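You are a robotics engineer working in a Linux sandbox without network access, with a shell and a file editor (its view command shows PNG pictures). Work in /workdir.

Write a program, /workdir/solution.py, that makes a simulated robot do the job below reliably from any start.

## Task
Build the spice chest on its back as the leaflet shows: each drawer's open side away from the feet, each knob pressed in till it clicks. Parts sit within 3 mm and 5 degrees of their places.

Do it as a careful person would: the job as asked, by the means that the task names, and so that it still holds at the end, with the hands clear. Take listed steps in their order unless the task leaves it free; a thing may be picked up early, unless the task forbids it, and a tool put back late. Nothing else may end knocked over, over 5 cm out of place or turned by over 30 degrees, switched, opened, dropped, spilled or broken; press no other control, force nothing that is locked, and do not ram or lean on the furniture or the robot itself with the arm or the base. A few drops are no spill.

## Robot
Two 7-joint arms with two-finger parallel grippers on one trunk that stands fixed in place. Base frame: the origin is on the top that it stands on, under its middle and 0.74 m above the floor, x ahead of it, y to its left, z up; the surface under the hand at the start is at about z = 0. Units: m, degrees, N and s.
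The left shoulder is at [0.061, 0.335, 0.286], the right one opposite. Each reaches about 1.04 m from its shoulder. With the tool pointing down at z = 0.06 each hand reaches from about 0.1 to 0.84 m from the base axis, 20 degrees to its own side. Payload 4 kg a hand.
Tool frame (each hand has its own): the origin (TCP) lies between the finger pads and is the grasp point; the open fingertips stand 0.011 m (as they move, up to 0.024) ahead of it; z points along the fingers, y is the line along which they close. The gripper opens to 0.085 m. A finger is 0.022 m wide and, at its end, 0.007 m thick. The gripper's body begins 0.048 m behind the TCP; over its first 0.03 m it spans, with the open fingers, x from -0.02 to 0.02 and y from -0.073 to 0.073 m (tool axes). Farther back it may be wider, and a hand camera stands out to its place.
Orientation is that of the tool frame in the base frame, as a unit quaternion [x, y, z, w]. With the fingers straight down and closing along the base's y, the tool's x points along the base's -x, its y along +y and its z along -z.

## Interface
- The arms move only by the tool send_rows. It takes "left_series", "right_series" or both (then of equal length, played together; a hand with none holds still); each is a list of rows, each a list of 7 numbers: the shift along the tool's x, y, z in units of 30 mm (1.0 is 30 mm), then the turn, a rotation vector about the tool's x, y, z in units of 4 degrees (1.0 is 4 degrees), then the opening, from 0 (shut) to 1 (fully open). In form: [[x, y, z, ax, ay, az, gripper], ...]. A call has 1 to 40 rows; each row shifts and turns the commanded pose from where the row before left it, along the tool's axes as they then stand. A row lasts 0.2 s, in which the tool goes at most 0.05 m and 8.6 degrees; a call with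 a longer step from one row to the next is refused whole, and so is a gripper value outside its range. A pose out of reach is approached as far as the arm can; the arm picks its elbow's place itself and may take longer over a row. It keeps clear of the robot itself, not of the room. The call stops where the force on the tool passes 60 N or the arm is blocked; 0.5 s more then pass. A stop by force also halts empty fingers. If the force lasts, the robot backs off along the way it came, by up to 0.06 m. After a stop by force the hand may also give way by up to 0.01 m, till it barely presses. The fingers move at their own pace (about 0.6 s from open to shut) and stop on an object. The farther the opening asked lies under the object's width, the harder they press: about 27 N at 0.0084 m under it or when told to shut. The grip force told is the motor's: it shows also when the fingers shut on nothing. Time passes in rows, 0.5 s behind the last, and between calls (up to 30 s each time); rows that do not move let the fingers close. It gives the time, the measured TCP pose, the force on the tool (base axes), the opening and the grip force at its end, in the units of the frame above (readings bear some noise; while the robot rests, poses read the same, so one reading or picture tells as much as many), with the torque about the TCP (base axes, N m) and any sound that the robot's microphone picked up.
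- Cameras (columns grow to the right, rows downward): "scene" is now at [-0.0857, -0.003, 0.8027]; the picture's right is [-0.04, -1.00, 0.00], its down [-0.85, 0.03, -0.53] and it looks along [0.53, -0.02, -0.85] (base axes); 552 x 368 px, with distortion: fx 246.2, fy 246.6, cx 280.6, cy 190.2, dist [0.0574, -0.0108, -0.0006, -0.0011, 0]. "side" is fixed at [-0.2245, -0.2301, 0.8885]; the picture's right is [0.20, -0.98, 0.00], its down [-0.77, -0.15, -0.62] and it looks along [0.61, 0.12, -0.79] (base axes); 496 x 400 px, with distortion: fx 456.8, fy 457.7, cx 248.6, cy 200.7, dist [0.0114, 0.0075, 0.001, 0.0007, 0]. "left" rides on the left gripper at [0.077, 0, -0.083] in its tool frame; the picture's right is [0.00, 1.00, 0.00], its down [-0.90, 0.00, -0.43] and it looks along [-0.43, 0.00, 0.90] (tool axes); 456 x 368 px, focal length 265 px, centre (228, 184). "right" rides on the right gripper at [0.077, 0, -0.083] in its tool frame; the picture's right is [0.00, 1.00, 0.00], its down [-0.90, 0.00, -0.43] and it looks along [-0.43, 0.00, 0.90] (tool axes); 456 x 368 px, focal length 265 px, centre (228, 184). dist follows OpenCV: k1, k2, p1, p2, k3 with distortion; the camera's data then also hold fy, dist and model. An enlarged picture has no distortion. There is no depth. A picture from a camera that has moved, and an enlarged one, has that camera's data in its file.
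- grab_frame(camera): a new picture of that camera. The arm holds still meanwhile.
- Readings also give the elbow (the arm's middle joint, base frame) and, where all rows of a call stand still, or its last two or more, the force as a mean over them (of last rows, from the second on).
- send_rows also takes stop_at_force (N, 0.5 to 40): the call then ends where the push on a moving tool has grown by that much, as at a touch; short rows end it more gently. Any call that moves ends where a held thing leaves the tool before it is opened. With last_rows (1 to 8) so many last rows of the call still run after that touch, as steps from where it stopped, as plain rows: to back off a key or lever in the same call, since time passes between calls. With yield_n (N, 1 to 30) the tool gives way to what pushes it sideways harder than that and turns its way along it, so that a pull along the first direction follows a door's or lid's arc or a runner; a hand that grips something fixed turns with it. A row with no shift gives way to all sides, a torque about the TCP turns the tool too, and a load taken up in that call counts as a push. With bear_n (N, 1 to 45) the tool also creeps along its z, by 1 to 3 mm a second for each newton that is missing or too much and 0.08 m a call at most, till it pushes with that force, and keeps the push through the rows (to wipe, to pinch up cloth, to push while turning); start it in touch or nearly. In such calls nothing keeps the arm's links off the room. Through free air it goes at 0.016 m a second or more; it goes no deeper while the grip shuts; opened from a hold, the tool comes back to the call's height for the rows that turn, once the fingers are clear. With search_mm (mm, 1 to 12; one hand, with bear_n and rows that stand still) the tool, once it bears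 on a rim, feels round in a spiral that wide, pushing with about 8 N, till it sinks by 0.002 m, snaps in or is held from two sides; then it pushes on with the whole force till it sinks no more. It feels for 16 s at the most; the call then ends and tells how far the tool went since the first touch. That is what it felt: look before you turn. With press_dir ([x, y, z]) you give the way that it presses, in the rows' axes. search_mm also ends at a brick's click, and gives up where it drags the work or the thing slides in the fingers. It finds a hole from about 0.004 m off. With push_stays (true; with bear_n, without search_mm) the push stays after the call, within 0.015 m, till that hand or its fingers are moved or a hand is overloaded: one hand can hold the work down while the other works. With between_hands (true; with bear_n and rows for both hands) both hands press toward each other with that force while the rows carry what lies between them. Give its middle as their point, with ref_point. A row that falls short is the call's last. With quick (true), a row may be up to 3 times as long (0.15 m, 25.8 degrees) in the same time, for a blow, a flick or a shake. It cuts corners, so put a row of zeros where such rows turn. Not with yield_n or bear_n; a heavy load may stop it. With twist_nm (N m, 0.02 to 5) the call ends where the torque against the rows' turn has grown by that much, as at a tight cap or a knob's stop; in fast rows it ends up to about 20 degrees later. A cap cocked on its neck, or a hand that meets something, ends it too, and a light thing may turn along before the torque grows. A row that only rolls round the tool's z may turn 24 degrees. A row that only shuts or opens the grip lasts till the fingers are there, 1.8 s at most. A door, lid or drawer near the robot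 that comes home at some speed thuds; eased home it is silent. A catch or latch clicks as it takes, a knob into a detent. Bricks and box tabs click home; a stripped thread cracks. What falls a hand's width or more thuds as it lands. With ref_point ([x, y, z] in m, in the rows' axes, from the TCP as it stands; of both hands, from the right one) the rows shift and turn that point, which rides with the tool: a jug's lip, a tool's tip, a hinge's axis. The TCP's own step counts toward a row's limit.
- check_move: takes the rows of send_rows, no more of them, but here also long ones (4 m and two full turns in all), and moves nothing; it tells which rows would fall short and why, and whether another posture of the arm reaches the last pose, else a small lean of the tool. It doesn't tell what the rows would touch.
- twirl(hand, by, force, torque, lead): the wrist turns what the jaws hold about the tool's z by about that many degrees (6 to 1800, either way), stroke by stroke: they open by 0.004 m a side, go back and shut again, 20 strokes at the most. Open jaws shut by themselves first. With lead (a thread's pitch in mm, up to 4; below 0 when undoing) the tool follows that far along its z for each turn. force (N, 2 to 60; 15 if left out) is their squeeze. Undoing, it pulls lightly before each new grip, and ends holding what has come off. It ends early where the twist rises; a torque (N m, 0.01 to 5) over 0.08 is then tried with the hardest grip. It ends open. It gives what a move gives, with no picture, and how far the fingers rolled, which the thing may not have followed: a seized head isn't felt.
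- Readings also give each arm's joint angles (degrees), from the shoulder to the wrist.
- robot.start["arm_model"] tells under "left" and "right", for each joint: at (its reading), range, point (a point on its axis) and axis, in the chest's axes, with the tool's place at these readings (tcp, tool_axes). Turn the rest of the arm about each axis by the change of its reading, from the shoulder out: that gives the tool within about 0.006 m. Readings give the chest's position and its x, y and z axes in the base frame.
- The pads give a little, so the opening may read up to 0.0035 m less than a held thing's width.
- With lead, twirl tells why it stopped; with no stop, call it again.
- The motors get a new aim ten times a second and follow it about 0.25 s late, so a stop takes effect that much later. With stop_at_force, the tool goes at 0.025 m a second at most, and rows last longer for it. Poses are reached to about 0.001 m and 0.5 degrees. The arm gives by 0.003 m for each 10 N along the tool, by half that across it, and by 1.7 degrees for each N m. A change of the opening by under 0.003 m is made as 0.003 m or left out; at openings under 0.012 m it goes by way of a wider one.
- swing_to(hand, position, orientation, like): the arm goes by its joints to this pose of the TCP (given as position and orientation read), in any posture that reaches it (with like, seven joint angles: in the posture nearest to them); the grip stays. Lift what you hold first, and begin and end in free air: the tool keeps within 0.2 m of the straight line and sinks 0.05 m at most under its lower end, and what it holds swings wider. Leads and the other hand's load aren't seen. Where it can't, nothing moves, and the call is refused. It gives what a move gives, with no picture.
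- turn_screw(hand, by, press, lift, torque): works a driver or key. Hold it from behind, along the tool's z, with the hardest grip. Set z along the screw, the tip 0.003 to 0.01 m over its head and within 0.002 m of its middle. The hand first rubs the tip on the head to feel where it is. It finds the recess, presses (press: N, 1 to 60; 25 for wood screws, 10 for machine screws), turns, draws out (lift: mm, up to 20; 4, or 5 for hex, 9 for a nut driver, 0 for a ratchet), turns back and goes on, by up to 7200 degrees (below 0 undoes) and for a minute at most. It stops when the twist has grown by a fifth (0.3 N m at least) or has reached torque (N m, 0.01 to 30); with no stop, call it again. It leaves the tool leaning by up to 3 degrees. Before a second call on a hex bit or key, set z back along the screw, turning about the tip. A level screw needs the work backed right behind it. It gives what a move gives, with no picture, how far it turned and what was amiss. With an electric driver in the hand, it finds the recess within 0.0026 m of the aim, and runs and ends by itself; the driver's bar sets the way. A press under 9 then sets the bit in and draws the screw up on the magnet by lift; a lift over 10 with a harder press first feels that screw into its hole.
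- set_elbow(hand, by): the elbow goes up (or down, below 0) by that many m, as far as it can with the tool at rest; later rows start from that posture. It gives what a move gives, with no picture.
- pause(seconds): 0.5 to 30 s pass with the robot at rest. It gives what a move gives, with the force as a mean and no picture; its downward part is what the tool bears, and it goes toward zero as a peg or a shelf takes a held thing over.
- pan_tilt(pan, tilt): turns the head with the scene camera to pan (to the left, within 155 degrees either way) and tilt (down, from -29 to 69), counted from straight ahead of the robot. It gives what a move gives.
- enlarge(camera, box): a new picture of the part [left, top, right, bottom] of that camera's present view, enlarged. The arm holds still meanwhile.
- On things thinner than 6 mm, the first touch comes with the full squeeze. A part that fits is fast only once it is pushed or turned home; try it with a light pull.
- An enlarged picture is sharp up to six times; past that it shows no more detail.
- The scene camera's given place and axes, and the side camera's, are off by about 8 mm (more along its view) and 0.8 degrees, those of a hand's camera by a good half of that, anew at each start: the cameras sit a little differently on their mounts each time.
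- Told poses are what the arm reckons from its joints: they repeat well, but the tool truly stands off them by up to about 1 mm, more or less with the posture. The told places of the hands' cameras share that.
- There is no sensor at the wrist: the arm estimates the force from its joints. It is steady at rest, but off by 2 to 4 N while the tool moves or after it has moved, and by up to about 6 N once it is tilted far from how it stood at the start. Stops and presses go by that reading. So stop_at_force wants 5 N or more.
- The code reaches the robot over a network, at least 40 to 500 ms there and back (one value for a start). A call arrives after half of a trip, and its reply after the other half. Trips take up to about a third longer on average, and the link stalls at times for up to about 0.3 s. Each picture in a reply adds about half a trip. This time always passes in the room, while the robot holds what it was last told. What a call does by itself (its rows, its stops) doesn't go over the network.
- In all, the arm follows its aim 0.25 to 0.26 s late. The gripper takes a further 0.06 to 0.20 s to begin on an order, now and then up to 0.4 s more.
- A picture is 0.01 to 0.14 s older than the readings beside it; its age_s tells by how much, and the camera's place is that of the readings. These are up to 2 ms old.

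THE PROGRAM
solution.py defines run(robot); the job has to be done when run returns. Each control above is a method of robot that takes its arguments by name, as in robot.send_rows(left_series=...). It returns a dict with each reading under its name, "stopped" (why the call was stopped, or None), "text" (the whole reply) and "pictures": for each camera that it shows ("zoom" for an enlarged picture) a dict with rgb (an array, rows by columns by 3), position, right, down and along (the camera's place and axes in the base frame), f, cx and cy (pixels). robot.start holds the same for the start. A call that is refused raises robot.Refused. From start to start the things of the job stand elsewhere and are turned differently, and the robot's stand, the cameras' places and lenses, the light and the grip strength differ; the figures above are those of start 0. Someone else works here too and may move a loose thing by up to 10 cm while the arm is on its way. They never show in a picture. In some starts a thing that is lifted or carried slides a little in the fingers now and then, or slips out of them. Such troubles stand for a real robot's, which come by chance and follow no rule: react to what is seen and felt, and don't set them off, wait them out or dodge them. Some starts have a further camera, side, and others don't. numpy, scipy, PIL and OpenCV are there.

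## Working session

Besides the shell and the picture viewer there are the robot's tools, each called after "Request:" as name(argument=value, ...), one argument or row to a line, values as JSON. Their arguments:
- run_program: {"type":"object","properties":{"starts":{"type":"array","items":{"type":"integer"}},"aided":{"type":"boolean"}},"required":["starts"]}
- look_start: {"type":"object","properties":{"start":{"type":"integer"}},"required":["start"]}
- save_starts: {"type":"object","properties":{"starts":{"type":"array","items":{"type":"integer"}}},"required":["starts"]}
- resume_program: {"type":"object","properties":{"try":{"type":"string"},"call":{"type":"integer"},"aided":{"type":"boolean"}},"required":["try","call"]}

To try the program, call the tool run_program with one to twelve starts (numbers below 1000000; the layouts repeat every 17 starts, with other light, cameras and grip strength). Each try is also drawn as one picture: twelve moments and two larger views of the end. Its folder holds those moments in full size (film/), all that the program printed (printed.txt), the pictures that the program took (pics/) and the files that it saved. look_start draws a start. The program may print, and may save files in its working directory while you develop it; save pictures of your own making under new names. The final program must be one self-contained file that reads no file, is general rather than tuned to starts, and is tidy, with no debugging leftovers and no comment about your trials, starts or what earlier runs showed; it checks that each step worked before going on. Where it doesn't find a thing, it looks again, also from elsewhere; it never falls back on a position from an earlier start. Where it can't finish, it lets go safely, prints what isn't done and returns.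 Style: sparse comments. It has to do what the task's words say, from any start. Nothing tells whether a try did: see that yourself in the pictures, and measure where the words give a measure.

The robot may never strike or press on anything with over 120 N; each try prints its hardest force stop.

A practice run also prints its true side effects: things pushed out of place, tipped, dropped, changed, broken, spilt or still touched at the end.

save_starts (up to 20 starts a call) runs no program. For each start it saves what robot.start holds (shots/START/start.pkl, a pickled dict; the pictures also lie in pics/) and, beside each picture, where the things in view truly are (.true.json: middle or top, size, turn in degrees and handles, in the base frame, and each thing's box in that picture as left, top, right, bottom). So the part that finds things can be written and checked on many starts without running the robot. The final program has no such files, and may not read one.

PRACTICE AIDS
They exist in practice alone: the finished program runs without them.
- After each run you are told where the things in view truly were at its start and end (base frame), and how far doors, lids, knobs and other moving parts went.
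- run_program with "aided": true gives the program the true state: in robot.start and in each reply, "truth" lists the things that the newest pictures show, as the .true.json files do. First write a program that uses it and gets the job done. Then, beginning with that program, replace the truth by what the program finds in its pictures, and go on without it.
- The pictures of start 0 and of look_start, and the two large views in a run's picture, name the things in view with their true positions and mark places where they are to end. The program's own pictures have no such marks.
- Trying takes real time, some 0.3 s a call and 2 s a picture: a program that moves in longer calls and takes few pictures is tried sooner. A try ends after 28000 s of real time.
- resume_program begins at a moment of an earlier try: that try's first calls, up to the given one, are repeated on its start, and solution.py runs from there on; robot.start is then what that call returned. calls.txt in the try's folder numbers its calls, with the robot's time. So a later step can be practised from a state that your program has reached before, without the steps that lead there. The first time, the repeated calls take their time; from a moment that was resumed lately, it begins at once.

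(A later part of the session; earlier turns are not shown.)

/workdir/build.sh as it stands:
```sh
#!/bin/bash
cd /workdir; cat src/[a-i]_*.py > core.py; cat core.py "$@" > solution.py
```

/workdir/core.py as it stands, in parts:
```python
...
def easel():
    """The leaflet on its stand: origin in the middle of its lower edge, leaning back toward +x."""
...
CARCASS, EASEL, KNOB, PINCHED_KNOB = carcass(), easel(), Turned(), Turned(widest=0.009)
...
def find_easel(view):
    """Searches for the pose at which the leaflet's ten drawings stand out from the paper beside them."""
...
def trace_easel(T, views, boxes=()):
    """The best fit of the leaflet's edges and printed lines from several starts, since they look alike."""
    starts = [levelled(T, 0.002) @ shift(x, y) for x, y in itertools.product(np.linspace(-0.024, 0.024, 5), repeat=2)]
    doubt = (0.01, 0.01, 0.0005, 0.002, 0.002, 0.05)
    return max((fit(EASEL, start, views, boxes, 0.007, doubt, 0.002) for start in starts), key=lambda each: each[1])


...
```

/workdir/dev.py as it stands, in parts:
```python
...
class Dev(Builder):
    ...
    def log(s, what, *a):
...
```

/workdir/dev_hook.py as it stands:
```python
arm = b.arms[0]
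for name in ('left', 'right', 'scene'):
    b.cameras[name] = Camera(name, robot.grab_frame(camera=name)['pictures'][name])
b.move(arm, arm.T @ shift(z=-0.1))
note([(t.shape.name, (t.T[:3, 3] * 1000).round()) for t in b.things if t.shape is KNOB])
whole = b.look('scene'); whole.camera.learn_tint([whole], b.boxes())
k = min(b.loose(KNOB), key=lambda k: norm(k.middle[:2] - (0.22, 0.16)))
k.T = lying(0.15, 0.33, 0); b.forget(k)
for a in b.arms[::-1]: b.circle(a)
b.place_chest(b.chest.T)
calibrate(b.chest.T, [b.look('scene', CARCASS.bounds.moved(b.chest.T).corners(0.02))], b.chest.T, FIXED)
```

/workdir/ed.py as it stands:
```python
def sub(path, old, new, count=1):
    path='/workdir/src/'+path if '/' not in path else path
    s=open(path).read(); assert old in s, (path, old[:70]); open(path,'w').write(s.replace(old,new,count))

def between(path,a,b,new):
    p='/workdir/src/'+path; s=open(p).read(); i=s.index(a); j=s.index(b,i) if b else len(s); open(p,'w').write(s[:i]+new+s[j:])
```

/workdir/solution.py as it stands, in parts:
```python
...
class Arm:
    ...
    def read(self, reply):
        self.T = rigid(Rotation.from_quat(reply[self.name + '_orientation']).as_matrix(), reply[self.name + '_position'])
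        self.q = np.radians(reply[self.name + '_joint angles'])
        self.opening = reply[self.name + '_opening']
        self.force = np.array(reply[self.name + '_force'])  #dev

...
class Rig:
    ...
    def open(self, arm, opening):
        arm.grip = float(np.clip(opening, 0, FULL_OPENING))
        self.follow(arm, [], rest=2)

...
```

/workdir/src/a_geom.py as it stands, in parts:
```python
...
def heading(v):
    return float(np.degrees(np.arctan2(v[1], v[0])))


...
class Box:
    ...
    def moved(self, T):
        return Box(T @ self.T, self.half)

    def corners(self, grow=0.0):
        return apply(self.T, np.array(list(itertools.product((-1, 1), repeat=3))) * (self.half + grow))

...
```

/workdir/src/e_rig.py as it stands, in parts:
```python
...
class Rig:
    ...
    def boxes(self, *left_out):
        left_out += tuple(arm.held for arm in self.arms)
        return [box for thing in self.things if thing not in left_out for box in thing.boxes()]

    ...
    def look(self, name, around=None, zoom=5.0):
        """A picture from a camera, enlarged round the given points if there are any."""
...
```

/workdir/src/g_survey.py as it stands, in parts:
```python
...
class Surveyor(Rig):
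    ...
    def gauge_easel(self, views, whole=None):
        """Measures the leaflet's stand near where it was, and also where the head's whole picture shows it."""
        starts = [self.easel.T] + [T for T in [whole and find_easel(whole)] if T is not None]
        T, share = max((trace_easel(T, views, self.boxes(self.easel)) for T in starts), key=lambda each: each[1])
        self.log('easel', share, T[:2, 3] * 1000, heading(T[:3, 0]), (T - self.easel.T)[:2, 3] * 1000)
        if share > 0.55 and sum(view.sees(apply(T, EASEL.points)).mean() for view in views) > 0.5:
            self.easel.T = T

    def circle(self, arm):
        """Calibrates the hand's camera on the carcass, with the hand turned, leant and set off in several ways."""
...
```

```bash
cd /workdir; diff -ru src_043 src | head -700
```

```text
diff -ru src_043/a_geom.py src/a_geom.py
--- src_043/a_geom.py	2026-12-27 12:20:32.111036655 +0000
+++ src/a_geom.py	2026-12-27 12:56:38.549807935 +0000
@@ -20,6 +20,10 @@
     """An arm did not get where it should."""
 
 
+class Knock(Trouble):
+    """An arm met something on its way."""
+
+
 class NotFound(Trouble):
     """A part was looked for everywhere."""
 
diff -ru src_043/b_shapes.py src/b_shapes.py
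--- src_043/b_shapes.py	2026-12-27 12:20:32.112142386 +0000
+++ src/b_shapes.py	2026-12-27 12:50:54.297843681 +0000
@@ -40,7 +40,7 @@
             n = max(4, int(norm(b - a) / step))
             points.append(a + np.linspace(0.1, 0.9, n)[:, None] * (b - a))
             tangents.append(np.tile(unit(b - a), (n, 1)))
-        angle = np.linspace(0, 2 * np.pi, 20 if segments else 60, endpoint=False)
+        angle = np.linspace(0, 2 * np.pi, 20 if len(segments) else 60, endpoint=False)
         ring = np.stack([np.cos(angle), np.sin(angle), 0 * angle], 1)
         for x in holes:
             points.append(ring * HOLE_RADIUS + (x, 0, DEPTH))
@@ -163,8 +163,10 @@
     """The leaflet on its stand: origin in the middle of its lower edge, leaning back toward +x."""
     length, a = 0.302, 0.212
     sheet = Box.between((0, -a, -0.004), (length, a, 0)).moved(LEAN)
-    outline = chain(*apply(LEAN, [(0, -a, 0), (0, a, 0), (length, a, 0), (length, -a, 0), (0, -a, 0)]))
-    return Shape('leaflet', None, [sheet, Box.between((0, -a, 0), (0.16, a, 0.004))], outline, step=0.012)
+    lines = chain((0, -a, 0), (0, a, 0), (length, a, 0), (length, -a, 0), (0, -a, 0))
+    lines += [((x, -0.202, 0), (x, 0.202, 0)) for x in (0.008, 0.095, 0.183, 0.27)]
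+    lines += [((0.095 if n % 2 else 0.008, 0.101 * n, 0), (0.27, 0.101 * n, 0)) for n in range(-2, 3)]
+    return Shape('leaflet', None, [sheet, Box.between((0, -a, 0), (0.16, a, 0.004))], apply(LEAN, lines), step=0.012)
 
 
 CARCASS, EASEL, KNOB, PINCHED_KNOB = carcass(), easel(), Turned(), Turned(widest=0.009)
diff -ru src_043/c_arm.py src/c_arm.py
--- src_043/c_arm.py	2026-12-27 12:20:32.111236705 +0000
+++ src/c_arm.py	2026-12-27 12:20:32.142130461 +0000
@@ -54,6 +54,7 @@
             X[:3, :3], X[:3, 3] = np.cross(np.eye(3), axis), np.cross(pivot, axis)
         self.base = self.pivots[0] * (1, 1, 0)
         self.column = np.array([(*self.base[:2], z, 0.051) for z in np.arange(0.02, 0.33, 0.03)])
+        self.guard = np.array([(*self.base[:2], z, 0.0625) for z in np.arange(0.046, 0.33, 0.02)])
         self.read(start)
         self.aim, self.origin, self.grip = self.T, self.q, FULL_OPENING
         self.held, self.hold = None, None
@@ -149,7 +150,7 @@
             corners = box.corners()
             if (corners.min(0) < high).all() and (corners.max(0) > low).all():
                 least = np.minimum(least, (box.distance(X) - size - margin * (np.arange(len(size)) < len(hand))).min(1))
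-        for spheres, count in ((np.vstack([others, MAST]), len(size)), (self.column, len(hand))):
+        for spheres, count in ((np.vstack([others, MAST]), len(size)), (np.vstack([self.column[0], self.guard]), len(hand))):
             squares = (X[:, :count] ** 2).sum(2)[..., None] + (spheres[:, :3] ** 2).sum(1)
             d = np.sqrt(np.maximum(squares - 2 * X[:, :count] @ spheres[:, :3].T, 0))
             least = np.minimum(least, (d - spheres[:, 3] - size[:count, None]).min((1, 2)))
diff -ru src_043/e_rig.py src/e_rig.py
--- src_043/e_rig.py	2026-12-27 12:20:32.111563416 +0000
+++ src/e_rig.py	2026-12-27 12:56:38.549261905 +0000
@@ -33,7 +33,7 @@
         self.things, self.lost, self.doubted = [], [], []
         self.unknown = [Box.between((0.1, -0.8, 0), (1.2, 0.9, 0.28))]
         self.busy = self.arms[0]
-        self.heard = ''
+        self.heard, self.knocks = '', 0
 
     def call(self, control, **arguments):
         try:
@@ -81,13 +81,19 @@
             poses = [] if reply['stopped'] else poses[40:]
         return reply
 
+    def glide(self, arm, poses):
+        """A move through free air; once an arm has met something, a slow one that ends at a touch."""
+        reply = self.follow(arm, poses, rest=1, **({'stop_at_force': 20} if self.knocks else {}))
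+        if reply['stopped'] and 'near the robot' not in reply['stopped']:
+            self.knocks += 1
+            raise Knock(f'the {arm.name} arm was stopped: {reply["stopped"]}')
+        return reply
+
     def move(self, arm, T):
         """A straight move through free air."""
         for _ in range(3):
-            reply = self.follow(arm, line(arm.aim, T, 0.02), rest=1)
+            self.glide(arm, line(arm.aim, T, 0.02))
             distance, angle = gap(arm.T, T)
-            if reply['stopped']:
-                raise Trouble(f'the {arm.name} arm was stopped: {reply["stopped"]}')
             if distance < 0.002 and angle < 1:
                 return
         if distance > 0.003 or angle > 1.5:
@@ -130,7 +136,7 @@
         other = self.other(arm)
         boxes = self.boxes(*left_out) + self.unknown + (other.held.boxes() if other.held else [])
         boxes += [EASEL_BERTH.moved(thing.T) for thing in self.things if thing.shape is EASEL]
-        spheres = other.spheres(other.parking if parked and not other.held else other.q)
+        spheres = np.vstack([other.guard, other.spheres(other.parking if parked and not other.held else other.q)])
         batches = np.array_split(Q, len(Q) // 1000 + 1)
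         return np.concatenate([arm.room(batch, opening, boxes, spheres, load, margin) for batch in batches])
 
@@ -192,10 +198,8 @@
                 rows += line(last, T, 0.04, 8)
                 last = T
         for stretch in np.array_split(np.array(rows), len(rows) // 16 + 1):
-            reply = self.follow(arm, stretch, rest=1)
+            reply = self.glide(arm, stretch)
             self.log('swept', arm, gap(arm.T, stretch[-1]), Q[-1], reply['text'], reply['stopped'])
-            if reply['stopped'] and 'near the robot' not in reply['stopped']:
-                raise Trouble(f'the {arm.name} arm was stopped: {reply["stopped"]}')
             if reply['stopped'] or gap(arm.T, stretch[-1])[0] > 0.008:
                 return False
         return True
diff -ru src_043/f_find.py src/f_find.py
--- src_043/f_find.py	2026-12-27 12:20:32.111845916 +0000
+++ src/f_find.py	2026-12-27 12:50:54.299258903 +0000
@@ -52,7 +52,14 @@
         if scores.max() > best[0]:
             best = (scores.max(), flat(*spots[scores.argmax(), :2], yaw))
     if best[0] > 0.4:
-        return fit(EASEL, best[1], [view], reach=0.008, doubt=(0.006, 0.006, 0.003, 0.005, 0.005, 0.02))[0]
+        return trace_easel(best[1], [view])[0]
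+
+
+def trace_easel(T, views, boxes=()):
+    """The best fit of the leaflet's edges and printed lines from several starts, since they look alike."""
+    starts = [levelled(T, 0.002) @ shift(x, y) for x, y in itertools.product(np.linspace(-0.024, 0.024, 5), repeat=2)]
+    doubt = (0.01, 0.01, 0.0005, 0.002, 0.002, 0.05)
+    return max((fit(EASEL, start, views, boxes, 0.007, doubt, 0.002) for start in starts), key=lambda each: each[1])
 
 
 def settle(shape, T, views, boxes, span=0.008):
diff -ru src_043/f_search.py src/f_search.py
--- src_043/f_search.py	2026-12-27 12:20:32.112092076 +0000
+++ src/f_search.py	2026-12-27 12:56:38.550717897 +0000
@@ -158,7 +158,8 @@
         if scores.max() > 0.35:
             near = norm(spots - spots[scores.argmax()], axis=1) < 0.019
             head = spots[near & (scores > 0.8 * scores.max())].mean(0)
-            stems = sum(votes(patches, head + turns.apply((0, 0, -depth))) for depth in (0.014, 0.018, 0.022))
+            stems = [head + turns.apply((0, 0, -depth)) for depth in (0.014, 0.018, 0.022)]
+            stems = sum(votes(patches, X) - (X[:, 2] < 0) for X in stems)
             yield rigids(turns[np.argsort(-stems)[:3]], [head] * 3)
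             scores[near] = 0
 
diff -ru src_043/g_survey.py src/g_survey.py
--- src_043/g_survey.py	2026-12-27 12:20:32.111921516 +0000
+++ src/g_survey.py	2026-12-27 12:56:38.548115553 +0000
@@ -34,10 +34,19 @@
             views += self.circle(arm)
             for x, y in ((0.65, 0.13), (0.25, 0.15), (0.25, 0.45)) if arm.side > 0 else ((0.65, -0.12), (0.25, -0.2)):
                 views += self.overlook((x, y, 0), 0.45, [arm])
-        calibrate(self.chest.T, [close], chest, FIXED)
-        self.easel.T = fit(EASEL, levelled(easel), views, reach=0.012, doubt=(0.01, 0.01, 0.001, 0.005, 0.005, 0.03))[0]
+        if calibrate(self.chest.T, [close], chest, FIXED) is None:
+            views = views[len(QUARTERS):]
+        self.gauge_easel(views, whole)
         return views
 
+    def gauge_easel(self, views, whole=None):
+        """Measures the leaflet's stand near where it was, and also where the head's whole picture shows it."""
+        starts = [self.easel.T] + [T for T in [whole and find_easel(whole)] if T is not None]
+        T, share = max((trace_easel(T, views, self.boxes(self.easel)) for T in starts), key=lambda each: each[1])
+        self.log('easel', share, T[:2, 3] * 1000, heading(T[:3, 0]), (T - self.easel.T)[:2, 3] * 1000)
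+        if share > 0.55 and sum(view.sees(apply(T, EASEL.points)).mean() for view in views) > 0.5:
+            self.easel.T = T
+
     def circle(self, arm):
         """Calibrates the hand's camera on the carcass, with the hand turned, leant and set off in several ways."""
         target = apply(self.chest.T, (0, 0, RIM))
@@ -191,12 +200,14 @@
             self.unknown.pop()
         if not views:
             return
-        near = [thing for thing in self.things if thing.seat is None and thing is not self.easel
-                and thing.shape.bounds.moved(thing.T).distance(np.r_[centre[:2], 0.01]) < 0.15]
+        near = [thing for thing in self.things
+                if thing.seat is None and thing.shape.bounds.moved(thing.T).distance(np.r_[centre[:2], 0.01]) < 0.15]
         self.log('review', centre, shape.name)
         for thing in sorted(near, key=lambda each: -each.shape.half.prod() - (each.shape is RACK)):
             if thing.shape is KNOB:
                 self.forget(thing)
+            elif thing.shape is EASEL:
+                self.gauge_easel(views)
             elif thing.shape is not BLOCK:
                 self.retrace(thing, views)
         self.notice_block(views, centre)
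diff -ru src_043/h_grip.py src/h_grip.py
--- src_043/h_grip.py	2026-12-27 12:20:32.111895036 +0000
+++ src/h_grip.py	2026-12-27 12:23:32.626944764 +0000
@@ -59,18 +59,16 @@
                     yield Grip(cost, overturn @ T, inv(T), width, min(round(width + 0.02, 3), FULL_OPENING), True)
 
 
-def on_its_side(T):
-    """A knob lying level, with its head where that of the knob at this pose is."""
-    return lying(*T[:2, 3], heading(-T[:3, 2]), max(T[2, 3] - 0.0104, 0))
-
-
 def knob_rescue_grips(T):
     """Rough grips on the head of a knob at any pose; those square to its axis can also lay it down."""
-    for grip in grips_of(KNOB):
-        own = inv(T) @ on_its_side(T) @ grip.T
-        yield grip._replace(T=own, cost=grip.cost + 6, rough=True)
-        if abs(own[2, 1]) < 0.1 and abs(own[1, 1]) > 0.99:
-            yield grip._replace(T=own, hold=inv(own), rough=True)
+    for turn in (0, 90, 180, 270) if abs(T[2, 2]) > 0.95 else (0,):
+        spun = T @ spin('z', turn)
+        level = lying(*T[:2, 3], heading(spun[:3, 1]) - 90, max(T[2, 3] - 0.0104, 0))
+        for grip in grips_of(KNOB):
+            own = inv(spun) @ level @ grip.T
+            yield grip._replace(T=inv(T) @ spun @ own, cost=grip.cost + 6, rough=True)
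+            if abs(own[2, 1]) < 0.1 and abs(own[1, 1]) > 0.99:
+                yield grip._replace(T=inv(T) @ spun @ own, hold=inv(own), rough=True)
 
 
 @functools.lru_cache(None)
@@ -79,6 +77,20 @@
     return sorted(grips, key=lambda grip: grip.cost)
 
 
+@functools.lru_cache(None)
+def stances():
+    """Poses of shut fingers just above the top and just behind x = 0, from which to push along x; and their costs."""
+    fingers, poses, costs = hand_spheres(0)[:-len(BODY_SPHERES)], [], []
+    for pitch, roll, turn, aside in itertools.product((0, 15, -15, 30, 45, 60), (0, 15, -15, 30, -30), (0, 90, 180, 270),
+                                                      (0, 0.005, -0.005)):
+        T = facing(0, pitch, roll) @ spin('z', turn) @ shift(z=-fingertip(0))
+        x, _, z = apply(T, fingers[:, :3]).T
+        rise = 0.0035 - (z - fingers[:, 3]).min()
+        poses.append(shift(-0.005 - (x + fingers[:, 3])[z + rise < 0.025].max(), aside, rise) @ T)
+        costs.append(abs(pitch) / 20 + abs(roll) / 15 + abs(aside) / 0.004 + (turn % 180 == 0))
+    return np.array(poses), np.array(costs)
+
+
 def lowest(shape, T):
     return shape.bounds.moved(T).corners()[:, 2].min()
 
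@@ -111,18 +123,23 @@
                 found[i] = None if Q is None else Q[0]
         return found
 
+    def roomy(self, tools, opening, left_out=()):
+        """For each of some poses that lie near each other, whether a hand by itself has room there."""
+        hand = hand_spheres(opening)
+        X = apply_each(tools, hand[:, :3])
+        rooms = [X[..., 2] + 0.001] + [norm((X - arm.base)[..., :2], axis=2) - 0.05 for arm in self.arms]
+        rooms += [box.distance(X) for box in self.boxes(*left_out) if (box.distance(tools[:1, :3, 3]) < 0.45).any()]
+        return (np.min(rooms, axis=0) - hand[:, 3] - hand[:, 4] * self.busy.caution).min(1) > 0
+
     def open_grips(self, thing):
         """The rescue grips for which the hand has room: the best ones, and unlike each other."""
-        grips, boxes = grips_of(thing.shape, True), [box for box in self.boxes() if box.distance(thing.middle) < 0.3]
+        grips = grips_of(thing.shape, True)
         tools, free = thing.T @ np.array([grip.T for grip in grips]), []
         for width, opening in {(grip.width, grip.opening) for grip in grips}:
             chosen = np.flatnonzero((tools[:, 2, 2] < -0.35) & [grip.width == width for grip in grips])
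             tips = [(x, y * (width / 2 + 0.004), fingertip(width)) for x in (-0.011, 0.011) for y in (-1, 1)]
             chosen = chosen[apply_each(tools[chosen], np.array(tips))[..., 2].min(1) > 0.0012]
-            hand = hand_spheres(opening)
-            X = apply_each(tools[chosen], hand[:, :3])
-            room = np.min([X[..., 2] + 0.001] + [box.distance(X) for box in boxes], axis=0)
-            free += list(chosen[(room - hand[:, 3] - hand[:, 4] * self.busy.caution).min(1) > 0])
+            free += list(chosen[self.roomy(tools[chosen], opening)])
         kept = []
         for i in sorted(free, key=lambda i: grips[i].cost + 4 * tools[i, 2, 2]):
             if len(kept) < 100 and (norm((tools[kept] - tools[i])[:, :3] * (1, 1, 1, 20), axis=(1, 2)) > 0.4).all():
@@ -136,16 +153,17 @@
         return np.any([box.hides(eye, X) for box in self.boxes(thing)], axis=0).mean() > 0.25
 
     def picks(self, thing, rescue):
-        """The ways to take the part, the best first; grips like those that have failed come last."""
+        """The ways to take the part, the best first; grips like those that have failed come last, or not at all."""
         T, grips, picks = thing.T, grips_of(thing.shape), []
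         if rescue:
             grips = list(knob_rescue_grips(T)) if thing.shape is KNOB else self.open_grips(thing)
         elif thing.shape is KNOB:
             T = lying(*T[:2, 3], heading(-T[:3, 2]))
+        if thing.shape is KNOB:
             grips = [grip._replace(opening=grip.opening - 0.006 * (1 - self.busy.caution)) for grip in grips]
         for arm in [arm for arm in self.arms if not arm.held]:
             for grip, q in zip(grips, self.reachable(arm, thing, [(T, grip) for grip in grips])):
-                if q is not None:
+                if q is not None and thing.failed(grip.T) < 3:
                     cost = grip.cost + strain(q) + self.crossing(arm, q) + 0.5 * (arm is not self.busy)
                     picks.append((cost + 2 * thing.failed(grip.T), Way(arm, grip, q)))
         return sorted(picks, key=lambda pick: pick[0])
@@ -231,37 +249,35 @@
 
     def shoves(self, knob):
         """Straight pushes that give the knob more room, each as its cost, the tool's pose behind the knob, and the step."""
-        level = lying(*knob.T[:2, 3], heading(-knob.T[:3, 2]))
-        X = apply(level, [(0, side * radius, height) for height, radius in KNOB.PROFILE for side in (-1, 1)])
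-        lengths, inside = np.arange(0, 0.1, 0.005), lambda spot: cv2.pointPolygonTest(self.ground, spot[:2].tolist(), True)
-        stances = list(itertools.product((0, 15, -15, 30, -30), (0, 20, -20), (0, 0.006, -0.006), (90, -90)))
+        X = np.vstack([apply(knob.T @ spin('z', turn), KNOB.PROFILE @ [(0, 0, 1), (1, 0, 0)]) for turn in range(0, 360, 45)])
+        lengths, inside = np.arange(0, 0.13, 0.005), lambda spot: cv2.pointPolygonTest(self.ground, spot[:2].tolist(), True)
+        poses, costs = stances()
         for yaw in range(0, 360, 15):
             frame = flat(*knob.middle[:2], yaw)
-            steps, back = np.outer(lengths, frame[:3, 0]), apply(inv(frame), X)[:, 0].min()
+            steps, tools = np.outer(lengths, frame[:3, 0]), frame @ shift(apply(inv(frame), X)[:, 0].min()) @ poses
             room = np.min([box.distance(X + steps[:, None]) for box in self.boxes(knob)]
                           + [norm((X + steps[:, None] - arm.base)[..., :2], axis=2) - 0.1 for arm in self.arms], axis=(0, 2))
-            free = np.minimum.accumulate(room) > min(room[0], 0.003) - 0.002
+            free = np.minimum.accumulate(room) > min(room[0], 0.003) - 0.003
             free &= [inside(knob.middle + step) > min(inside(knob.middle), 0) - 0.015 for step in steps]
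-            gains = np.where(free, np.minimum(room, room[0] + 0.03) - room[0] - 0.15 * lengths, -1)
-            for pitch, roll, aside, turn in stances * bool(gains.max() > 0.002):
-                tip = shift(back - 0.017, aside, 0.003 + abs(pitch) / 5000 + abs(roll) / 8000) @ facing(turn, pitch, roll)
-                cost = abs(pitch) / 20 + abs(roll) / 10 + abs(aside) / 0.004 - gains.max() / 0.005
-                yield cost, frame @ tip @ shift(z=-fingertip(0)), steps[gains.argmax()]
+            gains = np.where(free, np.minimum(room, room[0] + 0.03) - room[0] - 0.12 * lengths, -1)
+            for n in [n for n in (gains.argmax(), gains.argmax() // 2) if gains[n] > 0.001]:
+                for i in np.flatnonzero(self.roomy(tools, 0, (knob,)) & self.roomy(shift(*steps[n]) @ tools, 0, (knob,))):
+                    yield costs[i] - gains[n] / 0.005, tools[i], steps[n]
 
     def plan_shove(self, knob):
         """The best of the shoves: the arm, its posture above the start, the tool's pose there, and the step."""
-        shoves, ways = list(self.shoves(knob)), []
         stages = [(0, HOVER), (0, HOVER / 2), (0, 0), (0.25, 0), (0.5, 0), (0.75, 0), (1, 0), (1, HOVER)]
-        paths = [[shift(*step * share) @ T @ shift(z=-back) for share, back in stages] for _, T, step in shoves]
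         for caution in (1.0, 0.4):
-            for arm in self.arms * bool(shoves):
+            for arm in self.arms:
                 arm.caution = caution
-                for (cost, T, step), Q in zip(shoves, self.postures(arm, paths, 0.0, (knob,))):
-                    if Q is not None:
-                        cost += strain(Q[0]) + self.crossing(arm, Q[0]) + 2 * knob.failed(inv(knob.T) @ T)
-                        ways.append((cost, arm, Q[0], T, step))
-            if ways:
-                return min(ways, key=lambda way: way[0])[1:]
+            shoves = [(cost + 2 * knob.failed(inv(knob.T) @ T), T, step) for cost, T, step in self.shoves(knob)]
+            shoves.sort(key=lambda shove: shove[0])
+            for batch in [shoves[n:n + 200] for n in range(0, len(shoves), 200)]:
+                paths = [[shift(*step * share) @ T @ shift(z=-back) for share, back in stages] for _, T, step in batch]
+                ways = [(cost + strain(Q[0]) + self.crossing(arm, Q[0]), arm, Q[0], T, step) for arm in self.arms
+                        for (cost, T, step), Q in zip(batch, self.postures(arm, paths, 0.0, (knob,))) if Q is not None]
+                if ways:
+                    return min(ways, key=lambda way: way[0])[1:]
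         return None, None, None, None
 
     def plan(self, thing, goals):
diff -ru src_043/i_build.py src/i_build.py
--- src_043/i_build.py	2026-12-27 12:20:32.112235977 +0000
+++ src/i_build.py	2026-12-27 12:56:38.550201016 +0000
@@ -391,7 +391,8 @@
     def advance(self, shape, seat):
         """Does the next thing that brings such a part nearer to its place."""
         T, busy = self.chest.T @ seat, any(arm.held for arm in self.arms)
-        things = sorted(self.loose(shape), key=lambda each: (not each.fallen, not each.relaid, norm(each.middle - T[:3, 3])))
+        order = lambda thing: (len(thing.failures) // 3, not thing.fallen, not thing.relaid, norm(thing.middle - T[:3, 3]))
+        things = sorted(self.loose(shape), key=order)
         for thing in things:
             if not thing.known and not thing.fallen:
                 return self.tell_drawer(thing) if shape in DRAWERS else self.tell_shelves(thing.middle)
@@ -402,15 +403,17 @@
                 return self.carry_out(thing, way, seat)
             if busy:
                 break
-        if shape is KNOB and any(self.shove(knob) for knob in things if not knob.fallen):
+        if shape is KNOB and any(self.shove(knob) for knob in things if knob.T[2, 3] < 0.013):
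             return
+        for thing in things:
+            thing.failures.clear()
         self.doubted += things[:1] + [self.chest]
         raise Trouble(f'no hand can take a {shape.name} to its place')
 
     def install(self, shape, seat):
         troubles, self.pushes = [], 0
-        for _ in range(50):
-            if self.filled(shape, seat) or len(troubles) > 11:
+        for _ in range(70):
+            if self.filled(shape, seat) or len(troubles) > 19:
                 break
             try:
                 while self.doubted:
@@ -420,8 +423,12 @@
             except (Trouble, ValueError, cv2.error) as trouble:
                 self.log('TROUBLE', trouble)
                 print('Setback:', trouble)
-                troubles += [trouble] * (4 if isinstance(trouble, NotFound) else 1)
+                troubles += [trouble] * (4 if isinstance(trouble, (NotFound, Knock)) else 1)
                 self.withdraw()
+                if isinstance(trouble, Knock):
+                    whole = self.look('scene')
+                    self.gauge_easel([whole], whole)
+                    self.doubted.append(self.chest)
         if not self.filled(shape, seat):
             raise Trouble(f'a {shape.name} is not in its place' + ''.join(f': {last}' for last in troubles[-1:]))
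 
```

```bash
cd /workdir; sed -n 1,60p src/g_survey.py; sed -n 180,240p src/g_survey.py; cat tail_dev.py
```

```text
# ---------------------------------------------------------------- finding the kit

QUARTERS = [Box.between((x0, y0, 0), (x1, y1, 0.09)).corners()
            for x0, x1 in ((-0.1, 0.42), (0.36, 0.95)) for y0, y1 in ((-0.45, 0.12), (0.06, 0.66))]
LOOKOUTS = [(0, -0.12), (0, 0.12), (0.2, 0.25), (0.2, -0.22), (0.15, 0.55), (0.45, 0.45), (0.45, 0.15), (0.45, -0.12),
            (0.4, -0.42), (0.75, -0.25), (0.8, 0.05), (0.72, 0.35), (0.22, 0), (0.1, -0.52), (-0.08, 0.5)]


class Surveyor(Rig):
    def begin(self):
        """Finds the carcass and the leaflet, and learns how the cameras sit on their mounts."""
        for arm in self.arms:
            self.park(arm)
        pan = self.robot.start['head pan, tilt'][0]
        for aside, tilt in ((0, 56), (-15, 52), (15, 60)):
            self.call('pan_tilt', pan=pan + aside, tilt=tilt)
            self.call('pause', seconds=0.5)
            whole = self.look('scene')
            whole.camera.learn_tint([whole])
            easel = find_easel(whole)
            chest, share = find_carcass(whole, Plan(cell=0.004))
            if easel is not None and share > 0.6:
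                break
        else:
            raise Trouble('the carcass or the leaflet is not to be seen')
        close = self.look('scene', CARCASS.bounds.moved(chest).corners(0.02))
        chest = orient_carcass([chest], close)[0]
        self.easel, self.chest = Thing(EASEL, easel), Thing(CARCASS, levelled(chest))
        self.things, self.lost, self.unknown = [self.easel, self.chest], [], [ANYTHING]
        views = [self.look('scene', corners) for corners in QUARTERS]
        for arm in self.arms[::-1]:
            views += self.circle(arm)
            for x, y in ((0.65, 0.13), (0.25, 0.15), (0.25, 0.45)) if arm.side > 0 else ((0.65, -0.12), (0.25, -0.2)):
                views += self.overlook((x, y, 0), 0.45, [arm])
        if calibrate(self.chest.T, [close], chest, FIXED) is None:
            views = views[len(QUARTERS):]
        self.gauge_easel(views, whole)
        return views

    def gauge_easel(self, views, whole=None):
        """Measures the leaflet's stand near where it was, and also where the head's whole picture shows it."""
        starts = [self.easel.T] + [T for T in [whole and find_easel(whole)] if T is not None]
        T, share = max((trace_easel(T, views, self.boxes(self.easel)) for T in starts), key=lambda each: each[1])
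        self.log('easel', share, T[:2, 3] * 1000, heading(T[:3, 0]), (T - self.easel.T)[:2, 3] * 1000)
        if share > 0.55 and sum(view.sees(apply(T, EASEL.points)).mean() for view in views) > 0.5:
            self.easel.T = T

    def circle(self, arm):
        """Calibrates the hand's camera on the carcass, with the hand turned, leant and set off in several ways."""
        target = apply(self.chest.T, (0, 0, RIM))
        ways = [(-10, 0), (20, 0.08), (-10, 0), (20, -0.08)]
        options = []
        for lean, aside in ways:
            poses = [[T @ shift(y=aside)] for T in viewpoints(target, [0.25], [lean], range(0, 360, 15))]
            options.append([Q[0] for Q in self.postures(arm, poses, FULL_OPENING) if Q is not None])
        views = []
        for spread in (2.4, 1.6):
            for own, roll in zip(options, np.linspace(-spread, spread, 4) * (1 if arm.q[6] < 0 else -1)):
        empty, seen = emptiness(shape, T, views, boxes)
        self.log('seek', shape, T, share, empty, seen)
        if share > 0.55 and empty < 0.12 and seen > 0.3 and overlap(shape, T[None], boxes)[0] > -0.015:
            self.things.append(Thing(shape, T if Thing(shape, T).fallen else levelled(T, FLOOR * (T[2, 3] > FLOOR / 2))))

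    def seek_knobs(self, views, centre):
        for poses in search_knobs(views, self.boxes(), centre):
            if self.missing(KNOB):
                T, share = polish(KNOB, poses, views, self.boxes())
                self.log('seek', KNOB, T, share)
                if share > 0.72 and emptiness(KNOB, T, views, self.boxes())[1] > 1.5:
                    self.things.append(Thing(KNOB, T @ spin('z', heading(T[2, :2]))))
        self.notice_knobs(views)

    def review(self, centre, shape):
        """Looks at a place from all round for a part, and brings what is known of the things there up to date."""
        self.unknown.append(Box(flat(*centre[:2]), (0.17, 0.17, 0.19)))
        try:
            views = self.surround(centre)
        finally:
            self.unknown.pop()
        if not views:
            return
        near = [thing for thing in self.things
                if thing.seat is None and thing.shape.bounds.moved(thing.T).distance(np.r_[centre[:2], 0.01]) < 0.15]
        self.log('review', centre, shape.name)
        for thing in sorted(near, key=lambda each: -each.shape.half.prod() - (each.shape is RACK)):
            if thing.shape is KNOB:
                self.forget(thing)
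            elif thing.shape is EASEL:
                self.gauge_easel(views)
            elif thing.shape is not BLOCK:
                self.retrace(thing, views)
        self.notice_block(views, centre)
        self.things += find_drawers(views, self.boxes(), Plan(cell=0.002)) if any(map(self.missing, DRAWERS)) else []
        for each in sorted({shape} | {thing.shape for thing in near}, key=lambda each: -norm(each.half)):
            if each is not KNOB and self.missing(each):
                self.seek(each, views, centre)
        self.seek_knobs(views, centre)
        self.recognise()

    def recognise(self):
        """A part that stands just under where a lost one was last is that one, and faces the same way."""
        for old, thing, turn in itertools.product(list(self.lost), self.things, (0, 180)):
            T = thing.T @ spin('z', turn)
            if old in self.lost and old.shape is thing.shape and norm((old.middle - thing.middle)[:2]) < 0.015:
                if thing.shape is KNOB or gap(old.T, T)[1] < 20:
                    self.lost.remove(old)
                    thing.failures = old.failures
                    if old.known and not thing.known:
                        thing.T, thing.known = T, True
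        self.lost = [thing for thing in self.lost if self.missing(thing.shape)]

    def strays(self, view, shape):
        """The places of patches in the part's colour that nothing known accounts for."""
        patches = Clues(view, shape.colour, self.things).stray.astype(np.uint8)
        _, _, stats, centres = cv2.connectedComponentsWithStats(patches)
        spots = view.onto(centres, 0.02)
        areas = stats[:, 4] * (norm(spots - view.T[:3, 3], axis=1) / view.f) ** 2 / (4 * shape.half[0] * shape.half[2])
        plausible = (areas > 0.15) & (areas < 3) & (spots[:, :2] > AREA[:2]).all(1) & (spots[:, :2] < AREA[2:]).all(1)
        return list(spots[plausible])


import io, os, pickle, sys, traceback
np.set_printoptions(suppress=True, linewidth=200, precision=2)
SHAPES = {s.name: s for s in (CARCASS, EASEL, KNOB, RACK, BLOCK) + BOARDS + DRAWERS}
class Spy:
    def __init__(s, robot):
        s._r = robot; s.start = dict(robot.start); s.Refused = robot.Refused; s.n = 0; s.last = robot.start
    def __getattr__(s, name):
        def f(**a):
            s.n += 1
            try: reply = getattr(s._r, name)(**a)
            except s.Refused as e:
                s.n -= 1; note('REFUSED', name, str(e)[:200]); raise
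            if 'clock' in reply: s.last = reply
            if reply.get('stopped') or reply.get('heard'): note('  call', s.n, name, brief(reply['text']))
            return reply
        return f
LOGFILE = open('log.txt', 'w')
def note(*a): print(*a, file=LOGFILE, flush=True)
def brief(text): return ' '.join(l for l in text.split('\n') if not l.startswith(('left_', 'right_', 'chest', 'head', 'clock', 'left joints', 'right joints'))).replace('; the commanded pose is now the measured one', '')[:300]
def tellT(shape, T): return ((Thing(shape, T).middle * 1000).round(0).tolist(), round(heading(T[:3, 0])), round(np.degrees(np.arccos(np.clip(T[2, 2], -1, 1)))))
def setting(name, default=None): return open('/workdir/' + name).read().strip() if os.path.exists('/workdir/' + name) else default
pack = lambda k, x: cv2.imencode('.png', np.ascontiguousarray(x))[1] if k == 'rgb' else cv2.imencode('.png', (x * 5000).astype(np.uint16))[1] if k == 'clear' else x
class Dev(Builder):
    def finish(s, first):
        for n, (shape, seat) in list(enumerate(STEPS))[first:int(setting('dev_last', 99))]:
            s.log('step', n); s.install(shape, seat)
        s.retire()
    views = []; states = {}; reviews = []
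    def look(s, *a, **k):
        v = super().look(*a, **k)
        s.views.append((s.robot.n, {k: pack(k, x) for k, x in v.__dict__.items() if k not in ('image', 'camera', 'fingers')}, v.camera.name, [(b_.T, b_.half) for b_ in v.fingers])); return v
    def truth(s, camera):
        tr = s.robot.grab_frame(camera=camera)['truth']; return tr['things'] if isinstance(tr, dict) else tr
    def state(s):
        return dict(things=[(t.shape.name, {k: v for k, v in t.__dict__.items() if k != 'shape'}) for t in s.things], cameras={n: dict(c.__dict__) for n, c in s.cameras.items()},
                    ground=getattr(s, 'ground', None), n=s.robot.n, grips=[a.grip for a in s.arms], busy=s.arms.index(s.busy))
    def log(s, what, *a):
        aided = 'truth' in s.robot.start
        if what == 'TROUBLE' and not isinstance(a[0], (Trouble, str)): traceback.print_exc(file=LOGFILE)
        if what == 'review': s.reviews.append((s.robot.n, a, s.state()))
        if what == 'step': s.states[a[0]] = pickle.dumps(s.state()); pickle.dump(s.states, open('states.pkl', 'wb'))
        if what in ('above', 'done'):
            if not aided or not os.path.exists('/workdir/dev_truth'): return
            arm, seat = a
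            tr = s.truth(arm.name)
            ch = [t for t in tr if 'carcass' in t['name']]
            if not ch: return
            C = flat(*ch[0]['centre'][:2], ch[0]['yaw']); P = C @ seat
            tr = [t for t in tr if 'carcass' not in t['name']]
            t = max(tr, key=lambda t: t['centre'][2] - 5 * norm(np.array(t['centre'][:2]) - P[:2, 3]))
            a = (t['name'], apply(inv(P), t['centre']) * 1000, (t['yaw'] - heading(P[:3, 0]) + 90) % 180 - 90, t.get('tilt'))
        if what == 'seek':
            a = (a[0].name, tellT(a[0], a[1])) + a[2:]
        if what in ('review', 'TROUBLE') and aided and s.lost:
            a += ('lost', [(t.shape.name, tellT(t.shape, t.T)) for t in s.lost])
            if what == 'review': a += tuple((t['name'], t['centre'], t['yaw'], t.get('tilt')) for t in s.truth('scene') if any(x.shape.name in t['name'] for x in s.lost))
        if what == 'chest': a = (a[0], a[1][:3, 3] * 1000, heading(a[1][:3, 0]))
        if what == 'down': a = a[1:]
        if what == 'route':
            if a[1]: return
            a = (a[0].name, 'NONE', np.degrees(a[0].q).round(), np.degrees(a[2]).round(), a[0].T[:3, 3], s.room(a[0], a[0].q[None], a[0].opening, load=a[0].load(), parked=False))
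        if what == 'swept':
            if a[1][0] < 0.005 and not a[4]: return
            a = (a[0].name, np.round(a[1], 3), np.degrees(a[0].q).round(), np.degrees(a[2]).round(), brief(a[3]))
        note(f'[{s.robot.n} {s.robot.last["clock"]:.0f}s]', what, *[round(float(x), 4) if isinstance(x, (float, np.floating)) else x for x in a])
def run(robot):
    spy = Spy(robot); resumed = robot.start['clock'] > 1
    if resumed:
        folder, step = open('/workdir/dev_resume').read().split()[:2]
        st = pickle.loads(pickle.load(open(f'/workdir/runs/{folder}/states.pkl', 'rb'))[int(step)])
        spy.start['pictures'] = {n: dict(f=1, cx=0, cy=0, rgb=np.zeros((2, 2, 3))) for n in st['cameras']}
    b = Dev(spy); globals()["LOG"] = b.log
    try:
        if resumed:
            for n, c in st['cameras'].items(): b.cameras[n].__dict__.update(c)
            for name, d in st['things']:
                t = Thing(SHAPES[name], d['T']); t.__dict__.update(d); t.known = t.known or (t.shape not in DRAWERS and 'failures' not in d); b.things.append(t)
            b.easel, b.chest = b.things[:2]; b.unknown = []; b.ground = st['ground']; spy.n = st['n']; b.busy = b.arms[st['busy']]
            for arm, g in zip(b.arms, st['grips']): arm.grip = g
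            if os.path.exists('/workdir/dev_hook.py'): exec(open('/workdir/dev_hook.py').read(), globals(), locals())
            b.finish(int(step))
        else:
            b.prepare(); b.finish(0)
    except Exception:
        traceback.print_exc(file=LOGFILE); print(traceback.format_exc()[-200:])
    note('calibration', [(untwist(c.mount) * (1000, 1000, 1000, 57, 57, 57)).round(2) for c in b.cameras.values()])
    out = {'views': b.views}
    out['reviews'] = b.reviews
    out['cameras'] = {n: c.__dict__ for n, c in b.cameras.items()}
    out['things'] = [(t.shape.name, t.T, t.seat) for t in b.things]
    pickle.dump(out, open('views.pkl', 'wb'))
    print('clock', b.robot.last['clock'], 'calls', b.robot.n, 'pictures', len(b.views), 'MB', __import__('resource').getrusage(0).ru_maxrss // 1024)
```

```bash
cd /workdir; grep -n "^def \|^class \|    def " src/d_vision.py src/f_find.py src/f_search.py; sed -n '/^def fit(/,/^def [a-z]/p' src/d_vision.py src/f_find.py; cat t_easel.py
```

```text
src/d_vision.py:11:class Camera:
src/d_vision.py:12:    def __init__(self, name, picture):
src/d_vision.py:19:    def learn_tint(self, views, boxes=()):
src/d_vision.py:28:    def frame(self, points, zoom):
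src/d_vision.py:39:class View:
src/d_vision.py:42:    def __init__(self, picture, camera, spheres, opening=None):
src/d_vision.py:58:    def T(self):
src/d_vision.py:61:    def rays(self, step):
src/d_vision.py:66:    def spread(self, coarse):
src/d_vision.py:69:    def project(self, X):
src/d_vision.py:73:    def onto(self, pixels, z):
src/d_vision.py:78:    def sample(self, image, pixels, outside=0.0):
src/d_vision.py:82:    def sees(self, X, boxes=()):
src/d_vision.py:90:    def mask(self, boxes=(), grow=0.003):
src/d_vision.py:98:    def chroma(self):
src/d_vision.py:102:    def colour(self, name):
src/d_vision.py:114:    def empty(self):
src/d_vision.py:118:    def find_edges(self, pixels, normals, reach):
src/d_vision.py:133:def outline(shape, T, view, boxes):
src/d_vision.py:145:def observe(shape, T, view, boxes, reach):
src/d_vision.py:154:def sharpest(shape, poses, views, boxes, blur, above=-1.0):
src/d_vision.py:172:def slide(shape, T, views, boxes=(), span=0.012, turn=4.0):
src/d_vision.py:181:def adjust(T, prior, pairs, doubt, cameras=(), rounds=3, noise=0.4):
src/d_vision.py:207:def fit(shape, T, views, boxes=(), reach=0.004, doubt=ON_TABLE, slack=0.0005):
src/d_vision.py:221:def levelled(T, z=0.0):
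src/d_vision.py:225:class Plan:
src/d_vision.py:228:    def __init__(self, area=AREA, cell=0.003):
src/d_vision.py:232:    def votes(self, views, colour, heights, boxes=(), grow=0.003):
src/d_vision.py:246:    def matches(self, votes, a, b, least, ring=0.009, turn=3.0):
src/f_find.py:5:def lock_on(T, view):
src/f_find.py:17:def orient_carcass(guesses, view):
src/f_find.py:22:def find_carcass(view, plan):
src/f_find.py:27:def calibrate(T, views, seen, doubt=ON_TABLE):
src/f_find.py:40:def find_easel(view):
src/f_find.py:58:def trace_easel(T, views, boxes=()):
src/f_find.py:65:def settle(shape, T, views, boxes, span=0.008):
src/f_find.py:69:def apart(things, least):
src/f_find.py:78:def find_holes(view, boxes, plan):
src/f_find.py:90:def shows_top(shape, T, views, boxes):
src/f_find.py:104:def find_seated(shape, T, views, boxes):
src/f_find.py:113:def find_drawers(views, boxes, plan):
src/f_find.py:130:def find_green(shape, views, boxes, plan):
src/f_find.py:139:def find_boards(rack, views, boxes):
src/f_find.py:152:def face_steps(thing, side, view, boxes, places, heights):
src/f_find.py:169:def grooved(shelf, side, view, boxes, heights=(0.05, 0.075)):
src/f_find.py:174:def hollow(drawer, side, view, boxes):
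src/f_find.py:180:def find_knobs(views, boxes):
src/f_search.py:10:class Clues:
src/f_search.py:13:    def __init__(self, view, colour, things):
src/f_search.py:32:    def edge_distances(self, where):
src/f_search.py:47:    def look_up(self, poses, X):
src/f_search.py:56:    def score(self, hull, poses, blur):
src/f_search.py:71:class Hull:
src/f_search.py:74:    def __init__(self, shape):
src/f_search.py:89:def overlap(shape, poses, boxes):
src/f_search.py:99:def search(shape, views, things, centre, guesses=()):
src/f_search.py:105:    def merit(poses, blur):
src/f_search.py:135:def walnut(view, pixels):
src/f_search.py:141:def search_knobs(views, boxes, centre):
src/f_search.py:148:    def votes(images, X):
src/f_search.py:167:def emptiness(shape, T, views, boxes):
src/f_search.py:176:def polish(shape, starts, views, boxes):
src/f_search.py:183:def holed(shape, T, views, boxes):
src/f_search.py:194:def likenesses(shape, T):
src/f_search.py:200:def upward(shape, T, views, boxes):
src/f_search.py:205:def roam(shape, T, views, boxes):
def fit(shape, T, views, boxes=(), reach=0.004, doubt=ON_TABLE, slack=0.0005):
    """Moves the shape till its edges lie on the pictures'; returns the pose and the share of edge that does."""
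    prior = T
    for factor in (1, 1, 0.7, 0.45, 0.3, 0.2, 0.1):
        seen = [(view, observe(shape, T, view, boxes, max(reach * factor, 1.5 * slack))) for view in views]
        seen = [(view, found) for view, found in seen if found]
        pairs = [(view, found) for view, found in seen if found[3].sum() > 3]
        if not pairs:
            return T, 0.0
        T, errors = adjust(T, prior, pairs, doubt)
    near = [abs(e) < max(0.8, slack * view.f / norm(view.T[:3, 3] - T[:3, 3])) for e, (view, _) in zip(errors, pairs)]
    return T, np.concatenate(near).sum() / max(sum(len(found[0]) for _, found in seen), 25)


def levelled(T, z=0.0):
from t_dr import *
for f in sys.argv[1:]:
    if not os.path.exists(f+'/views.pkl'): continue
    d,cams,V=loadsome(f,lambda n: n<60)
    E_=d['things'][0][1]; C=Thing(CARCASS,d['things'][1][1])
    T2=find_easel(V[0]); t0=time.time()
    T,sh=trace_easel(T2,V[2:],C.boxes()); t1=time.time()-t0
    T3,sh3=trace_easel(T2,V[2:6],C.boxes())
    e=lambda A: (untwist(inv(T)@A)[[0,1,5]]*(1000,1000,57)).round()
    print(f[-2:],(T[:2,3]*1000).round(),round(sh,2),'found',e(T2),'scene',e(T3),round(sh3,2),round(t1),flush=True)
```

```bash
cd /workdir; cat > /tmp/e.py <<'P'
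from ed import *
between('g_survey.py', "    def gauge_easel(self, views, whole=None):", "    def circle(self, arm):", '''    def gauge_easel(self, views, whole):
        """Measures the leaflet's stand, starting from where it was and from where the head's whole picture shows it."""
        starts = [T for T in (self.easel.T, find_easel(whole)) if T is not None]
        T, share = max((trace_easel(T, views, self.boxes(self.easel)) for T in starts), key=lambda each: each[1])
        self.log('easel', share, T[:2, 3] * 1000, heading(T[:3, 0]), (T - self.easel.T)[:2, 3] * 1000)
        if share > 0.55:
            self.easel.T = T

    def check_easel(self, views=()):
        close = self.look('scene', EASEL.bounds.moved(self.easel.T).corners(0.05))
        self.gauge_easel([close, *views], self.look('scene'))

''')
sub('g_survey.py', "                self.gauge_easel(views)\n", "                self.check_easel(views)\n")
sub('i_build.py', """                    whole = self.look('scene')
                    self.gauge_easel([whole], whole)
""", """                    self.check_easel()
""")
P
cat ed.py; PYTHONPATH=. python3 /tmp/e.py; sed -n 38,56p src/g_survey.py; sed -n '/def look(/,/def boxes/p' src/e_rig.py; sed -n 19,38p src/d_vision.py; sed -n '/def install/,$p' src/i_build.py
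```

```text
def sub(path, old, new, count=1):
    path='/workdir/src/'+path if '/' not in path else path
    s=open(path).read(); assert old in s, (path, old[:70]); open(path,'w').write(s.replace(old,new,count))

def between(path,a,b,new):
    p='/workdir/src/'+path; s=open(p).read(); i=s.index(a); j=s.index(b,i) if b else len(s); open(p,'w').write(s[:i]+new+s[j:])
            views = views[len(QUARTERS):]
        self.gauge_easel(views, whole)
        return views

    def gauge_easel(self, views, whole):
        """Measures the leaflet's stand, starting from where it was and from where the head's whole picture shows it."""
        starts = [T for T in (self.easel.T, find_easel(whole)) if T is not None]
        T, share = max((trace_easel(T, views, self.boxes(self.easel)) for T in starts), key=lambda each: each[1])
        self.log('easel', share, T[:2, 3] * 1000, heading(T[:3, 0]), (T - self.easel.T)[:2, 3] * 1000)
        if share > 0.55:
            self.easel.T = T

    def check_easel(self, views=()):
        close = self.look('scene', EASEL.bounds.moved(self.easel.T).corners(0.05))
        self.gauge_easel([close, *views], self.look('scene'))

    def circle(self, arm):
        """Calibrates the hand's camera on the carcass, with the hand turned, leant and set off in several ways."""
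        target = apply(self.chest.T, (0, 0, RIM))
    def look(self, name, around=None, zoom=5.0):
        """A picture from a camera, enlarged round the given points if there are any."""
        arm = next((arm for arm in self.arms if arm.name == name), None)
        spheres = np.vstack([MAST[:12] * (1, 1, 1, 0.48)] + [each.spheres(each.q, each is not arm) for each in self.arms])
        camera = self.cameras[name]
        if around is None and arm:
            picture = self.robot.grab_frame(camera=name)['pictures'][name]
        else:
            camera.told = arm.T @ CAMERA if arm else camera.told
            picture = self.robot.enlarge(camera=name, box=camera.frame(around, zoom))['pictures']['zoom']
        return View(picture, camera, spheres, arm and arm.opening)

    def vantages(self, poses, arms, opening):
        """The ways to bring a hand to one of the poses: the pose's index, the arm and its posture."""
        return [(i, arm, Q[0]) for arm in (arms or self.arms) if len(poses) and not arm.held
                for i, Q in enumerate(self.postures(arm, [[T] for T in poses], opening)) if Q is not None]

    def crossing(self, arm, q):
        """A cost for reaching close past the other arm's column, or behind the mast."""
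        hand = arm.forward(q[None])[0][0, :2, 3]
        berth = norm(np.linspace(arm.base[:2], hand, 20) - self.other(arm).base[:2], axis=1).min()
        return 80 * max(0.2 - berth, 0) + 8 * (hand[0] < 0 and hand[1] * arm.side < 0.25)

    def toil(self, arm, q):
        return effort(arm.q, q) + 2 * strain(q) + self.crossing(arm, q) / 2 + (arm is not self.busy)

    def visit(self, poses, arms=None, opening=FULL_OPENING, penalties=None):
        """Brings a hand to the handiest of the poses; returns its arm, or None if all are out of reach."""
        penalties = np.zeros(len(poses)) if penalties is None else penalties
        choices = sorted(self.vantages(poses, arms, opening), key=lambda way: self.toil(*way[1:]) + penalties[way[0]])
        for _, arm, q in choices[:3]:
            with contextlib.suppress(NoWay):
                self.travel(arm, q, opening)
                return arm
    def learn_tint(self, views, boxes=()):
        """The bare top's colour, as the commonest pale tint in front of the robot."""
        grid = np.stack(np.meshgrid(np.arange(0.05, 0.48, 0.006), np.arange(-0.3, 0.4, 0.006), 0), -1).reshape(-1, 3)
        tints = np.vstack([view.sample(np.dstack(view.chroma()[:2]), view.project(grid)[None])[0][view.sees(grid, boxes)]
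                           for view in views])
        self.tint = np.zeros(2)
        for radius in (0.3, 0.1, 0.06, 0.04, 0.04):
            self.tint = np.median(tints[norm(tints - self.tint, axis=1) < radius], axis=0)

    def frame(self, points, zoom):
        """The part of the picture to enlarge so as to show the points."""
        if points is None:
            return [0, 0, *self.size.tolist()]
        X = apply(inv(self.told @ self.mount), points)
        pixels = np.clip(X[:, :2] / np.maximum(X[:, 2:], 0.01) * self.f + self.centre, 0, self.size)
        size = self.size * np.clip(((np.ptp(pixels, axis=0) + 12) / self.size).max(), 1 / zoom, 1)
        corner = np.clip((pixels.min(0) + pixels.max(0) - size) / 2, 0, self.size - size)
        return np.r_[corner, corner + size].round().astype(int).tolist()


    def install(self, shape, seat):
        troubles, self.pushes = [], 0
        for _ in range(70):
            if self.filled(shape, seat) or len(troubles) > 19:
                break
            try:
                while self.doubted:
                    self.review(self.doubted.pop().middle, shape)
                self.hunt(shape, lambda: self.loose(shape) and not (self.lost and self.missing(shape)))
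                self.advance(shape, seat)
            except (Trouble, ValueError, cv2.error) as trouble:
                self.log('TROUBLE', trouble)
                print('Setback:', trouble)
                troubles += [trouble] * (4 if isinstance(trouble, (NotFound, Knock)) else 1)
                self.withdraw()
                if isinstance(trouble, Knock):
                    self.check_easel()
                    self.doubted.append(self.chest)
        if not self.filled(shape, seat):
            raise Trouble(f'a {shape.name} is not in its place' + ''.join(f': {last}' for last in troubles[-1:]))

    def prepare(self):
        for arm in self.arms:
            self.move(arm, raised(arm.T, max(0.36 - arm.T[2, 3], 0)))
        for _ in range(2):
            with contextlib.suppress(Trouble):
                return self.take_stock()
            self.log('TROUBLE', 'survey')
        self.take_stock()

    def retire(self):
        self.withdraw()
        for arm in self.arms:
            with contextlib.suppress(Trouble):
                self.park(arm)
```

```bash
cd /workdir; cat tail_final.py; echo "b.check_easel(); b.check_easel()" >> dev_hook.py; cat dev_resume; ./build.sh tail_dev.py; python3 -c "import ast;ast.parse(open('solution.py').read())"; ls runs | tail -15
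```

```text
def run(robot):
    builder = Builder(robot)
    try:
        builder.prepare()
        for shape, seat in STEPS:
            builder.install(shape, seat)
    except Exception as error:
        print('Stopped:', error)
    builder.retire()
    left = [shape.name for shape, seat in STEPS if not builder.filled(shape, seat)]
    print('Not fitted: ' + ', '.join(left) if left else 'The spice chest is built.')
041_start68 12
042_start96
043_start500004
043_start500005
043_start500006
043_start500007
043_start500008
043_start500009
043_start500010
043_start500011
043_start500012
043_start500013
044_start500004
045_start500004
046_start500004
047_start500004
```

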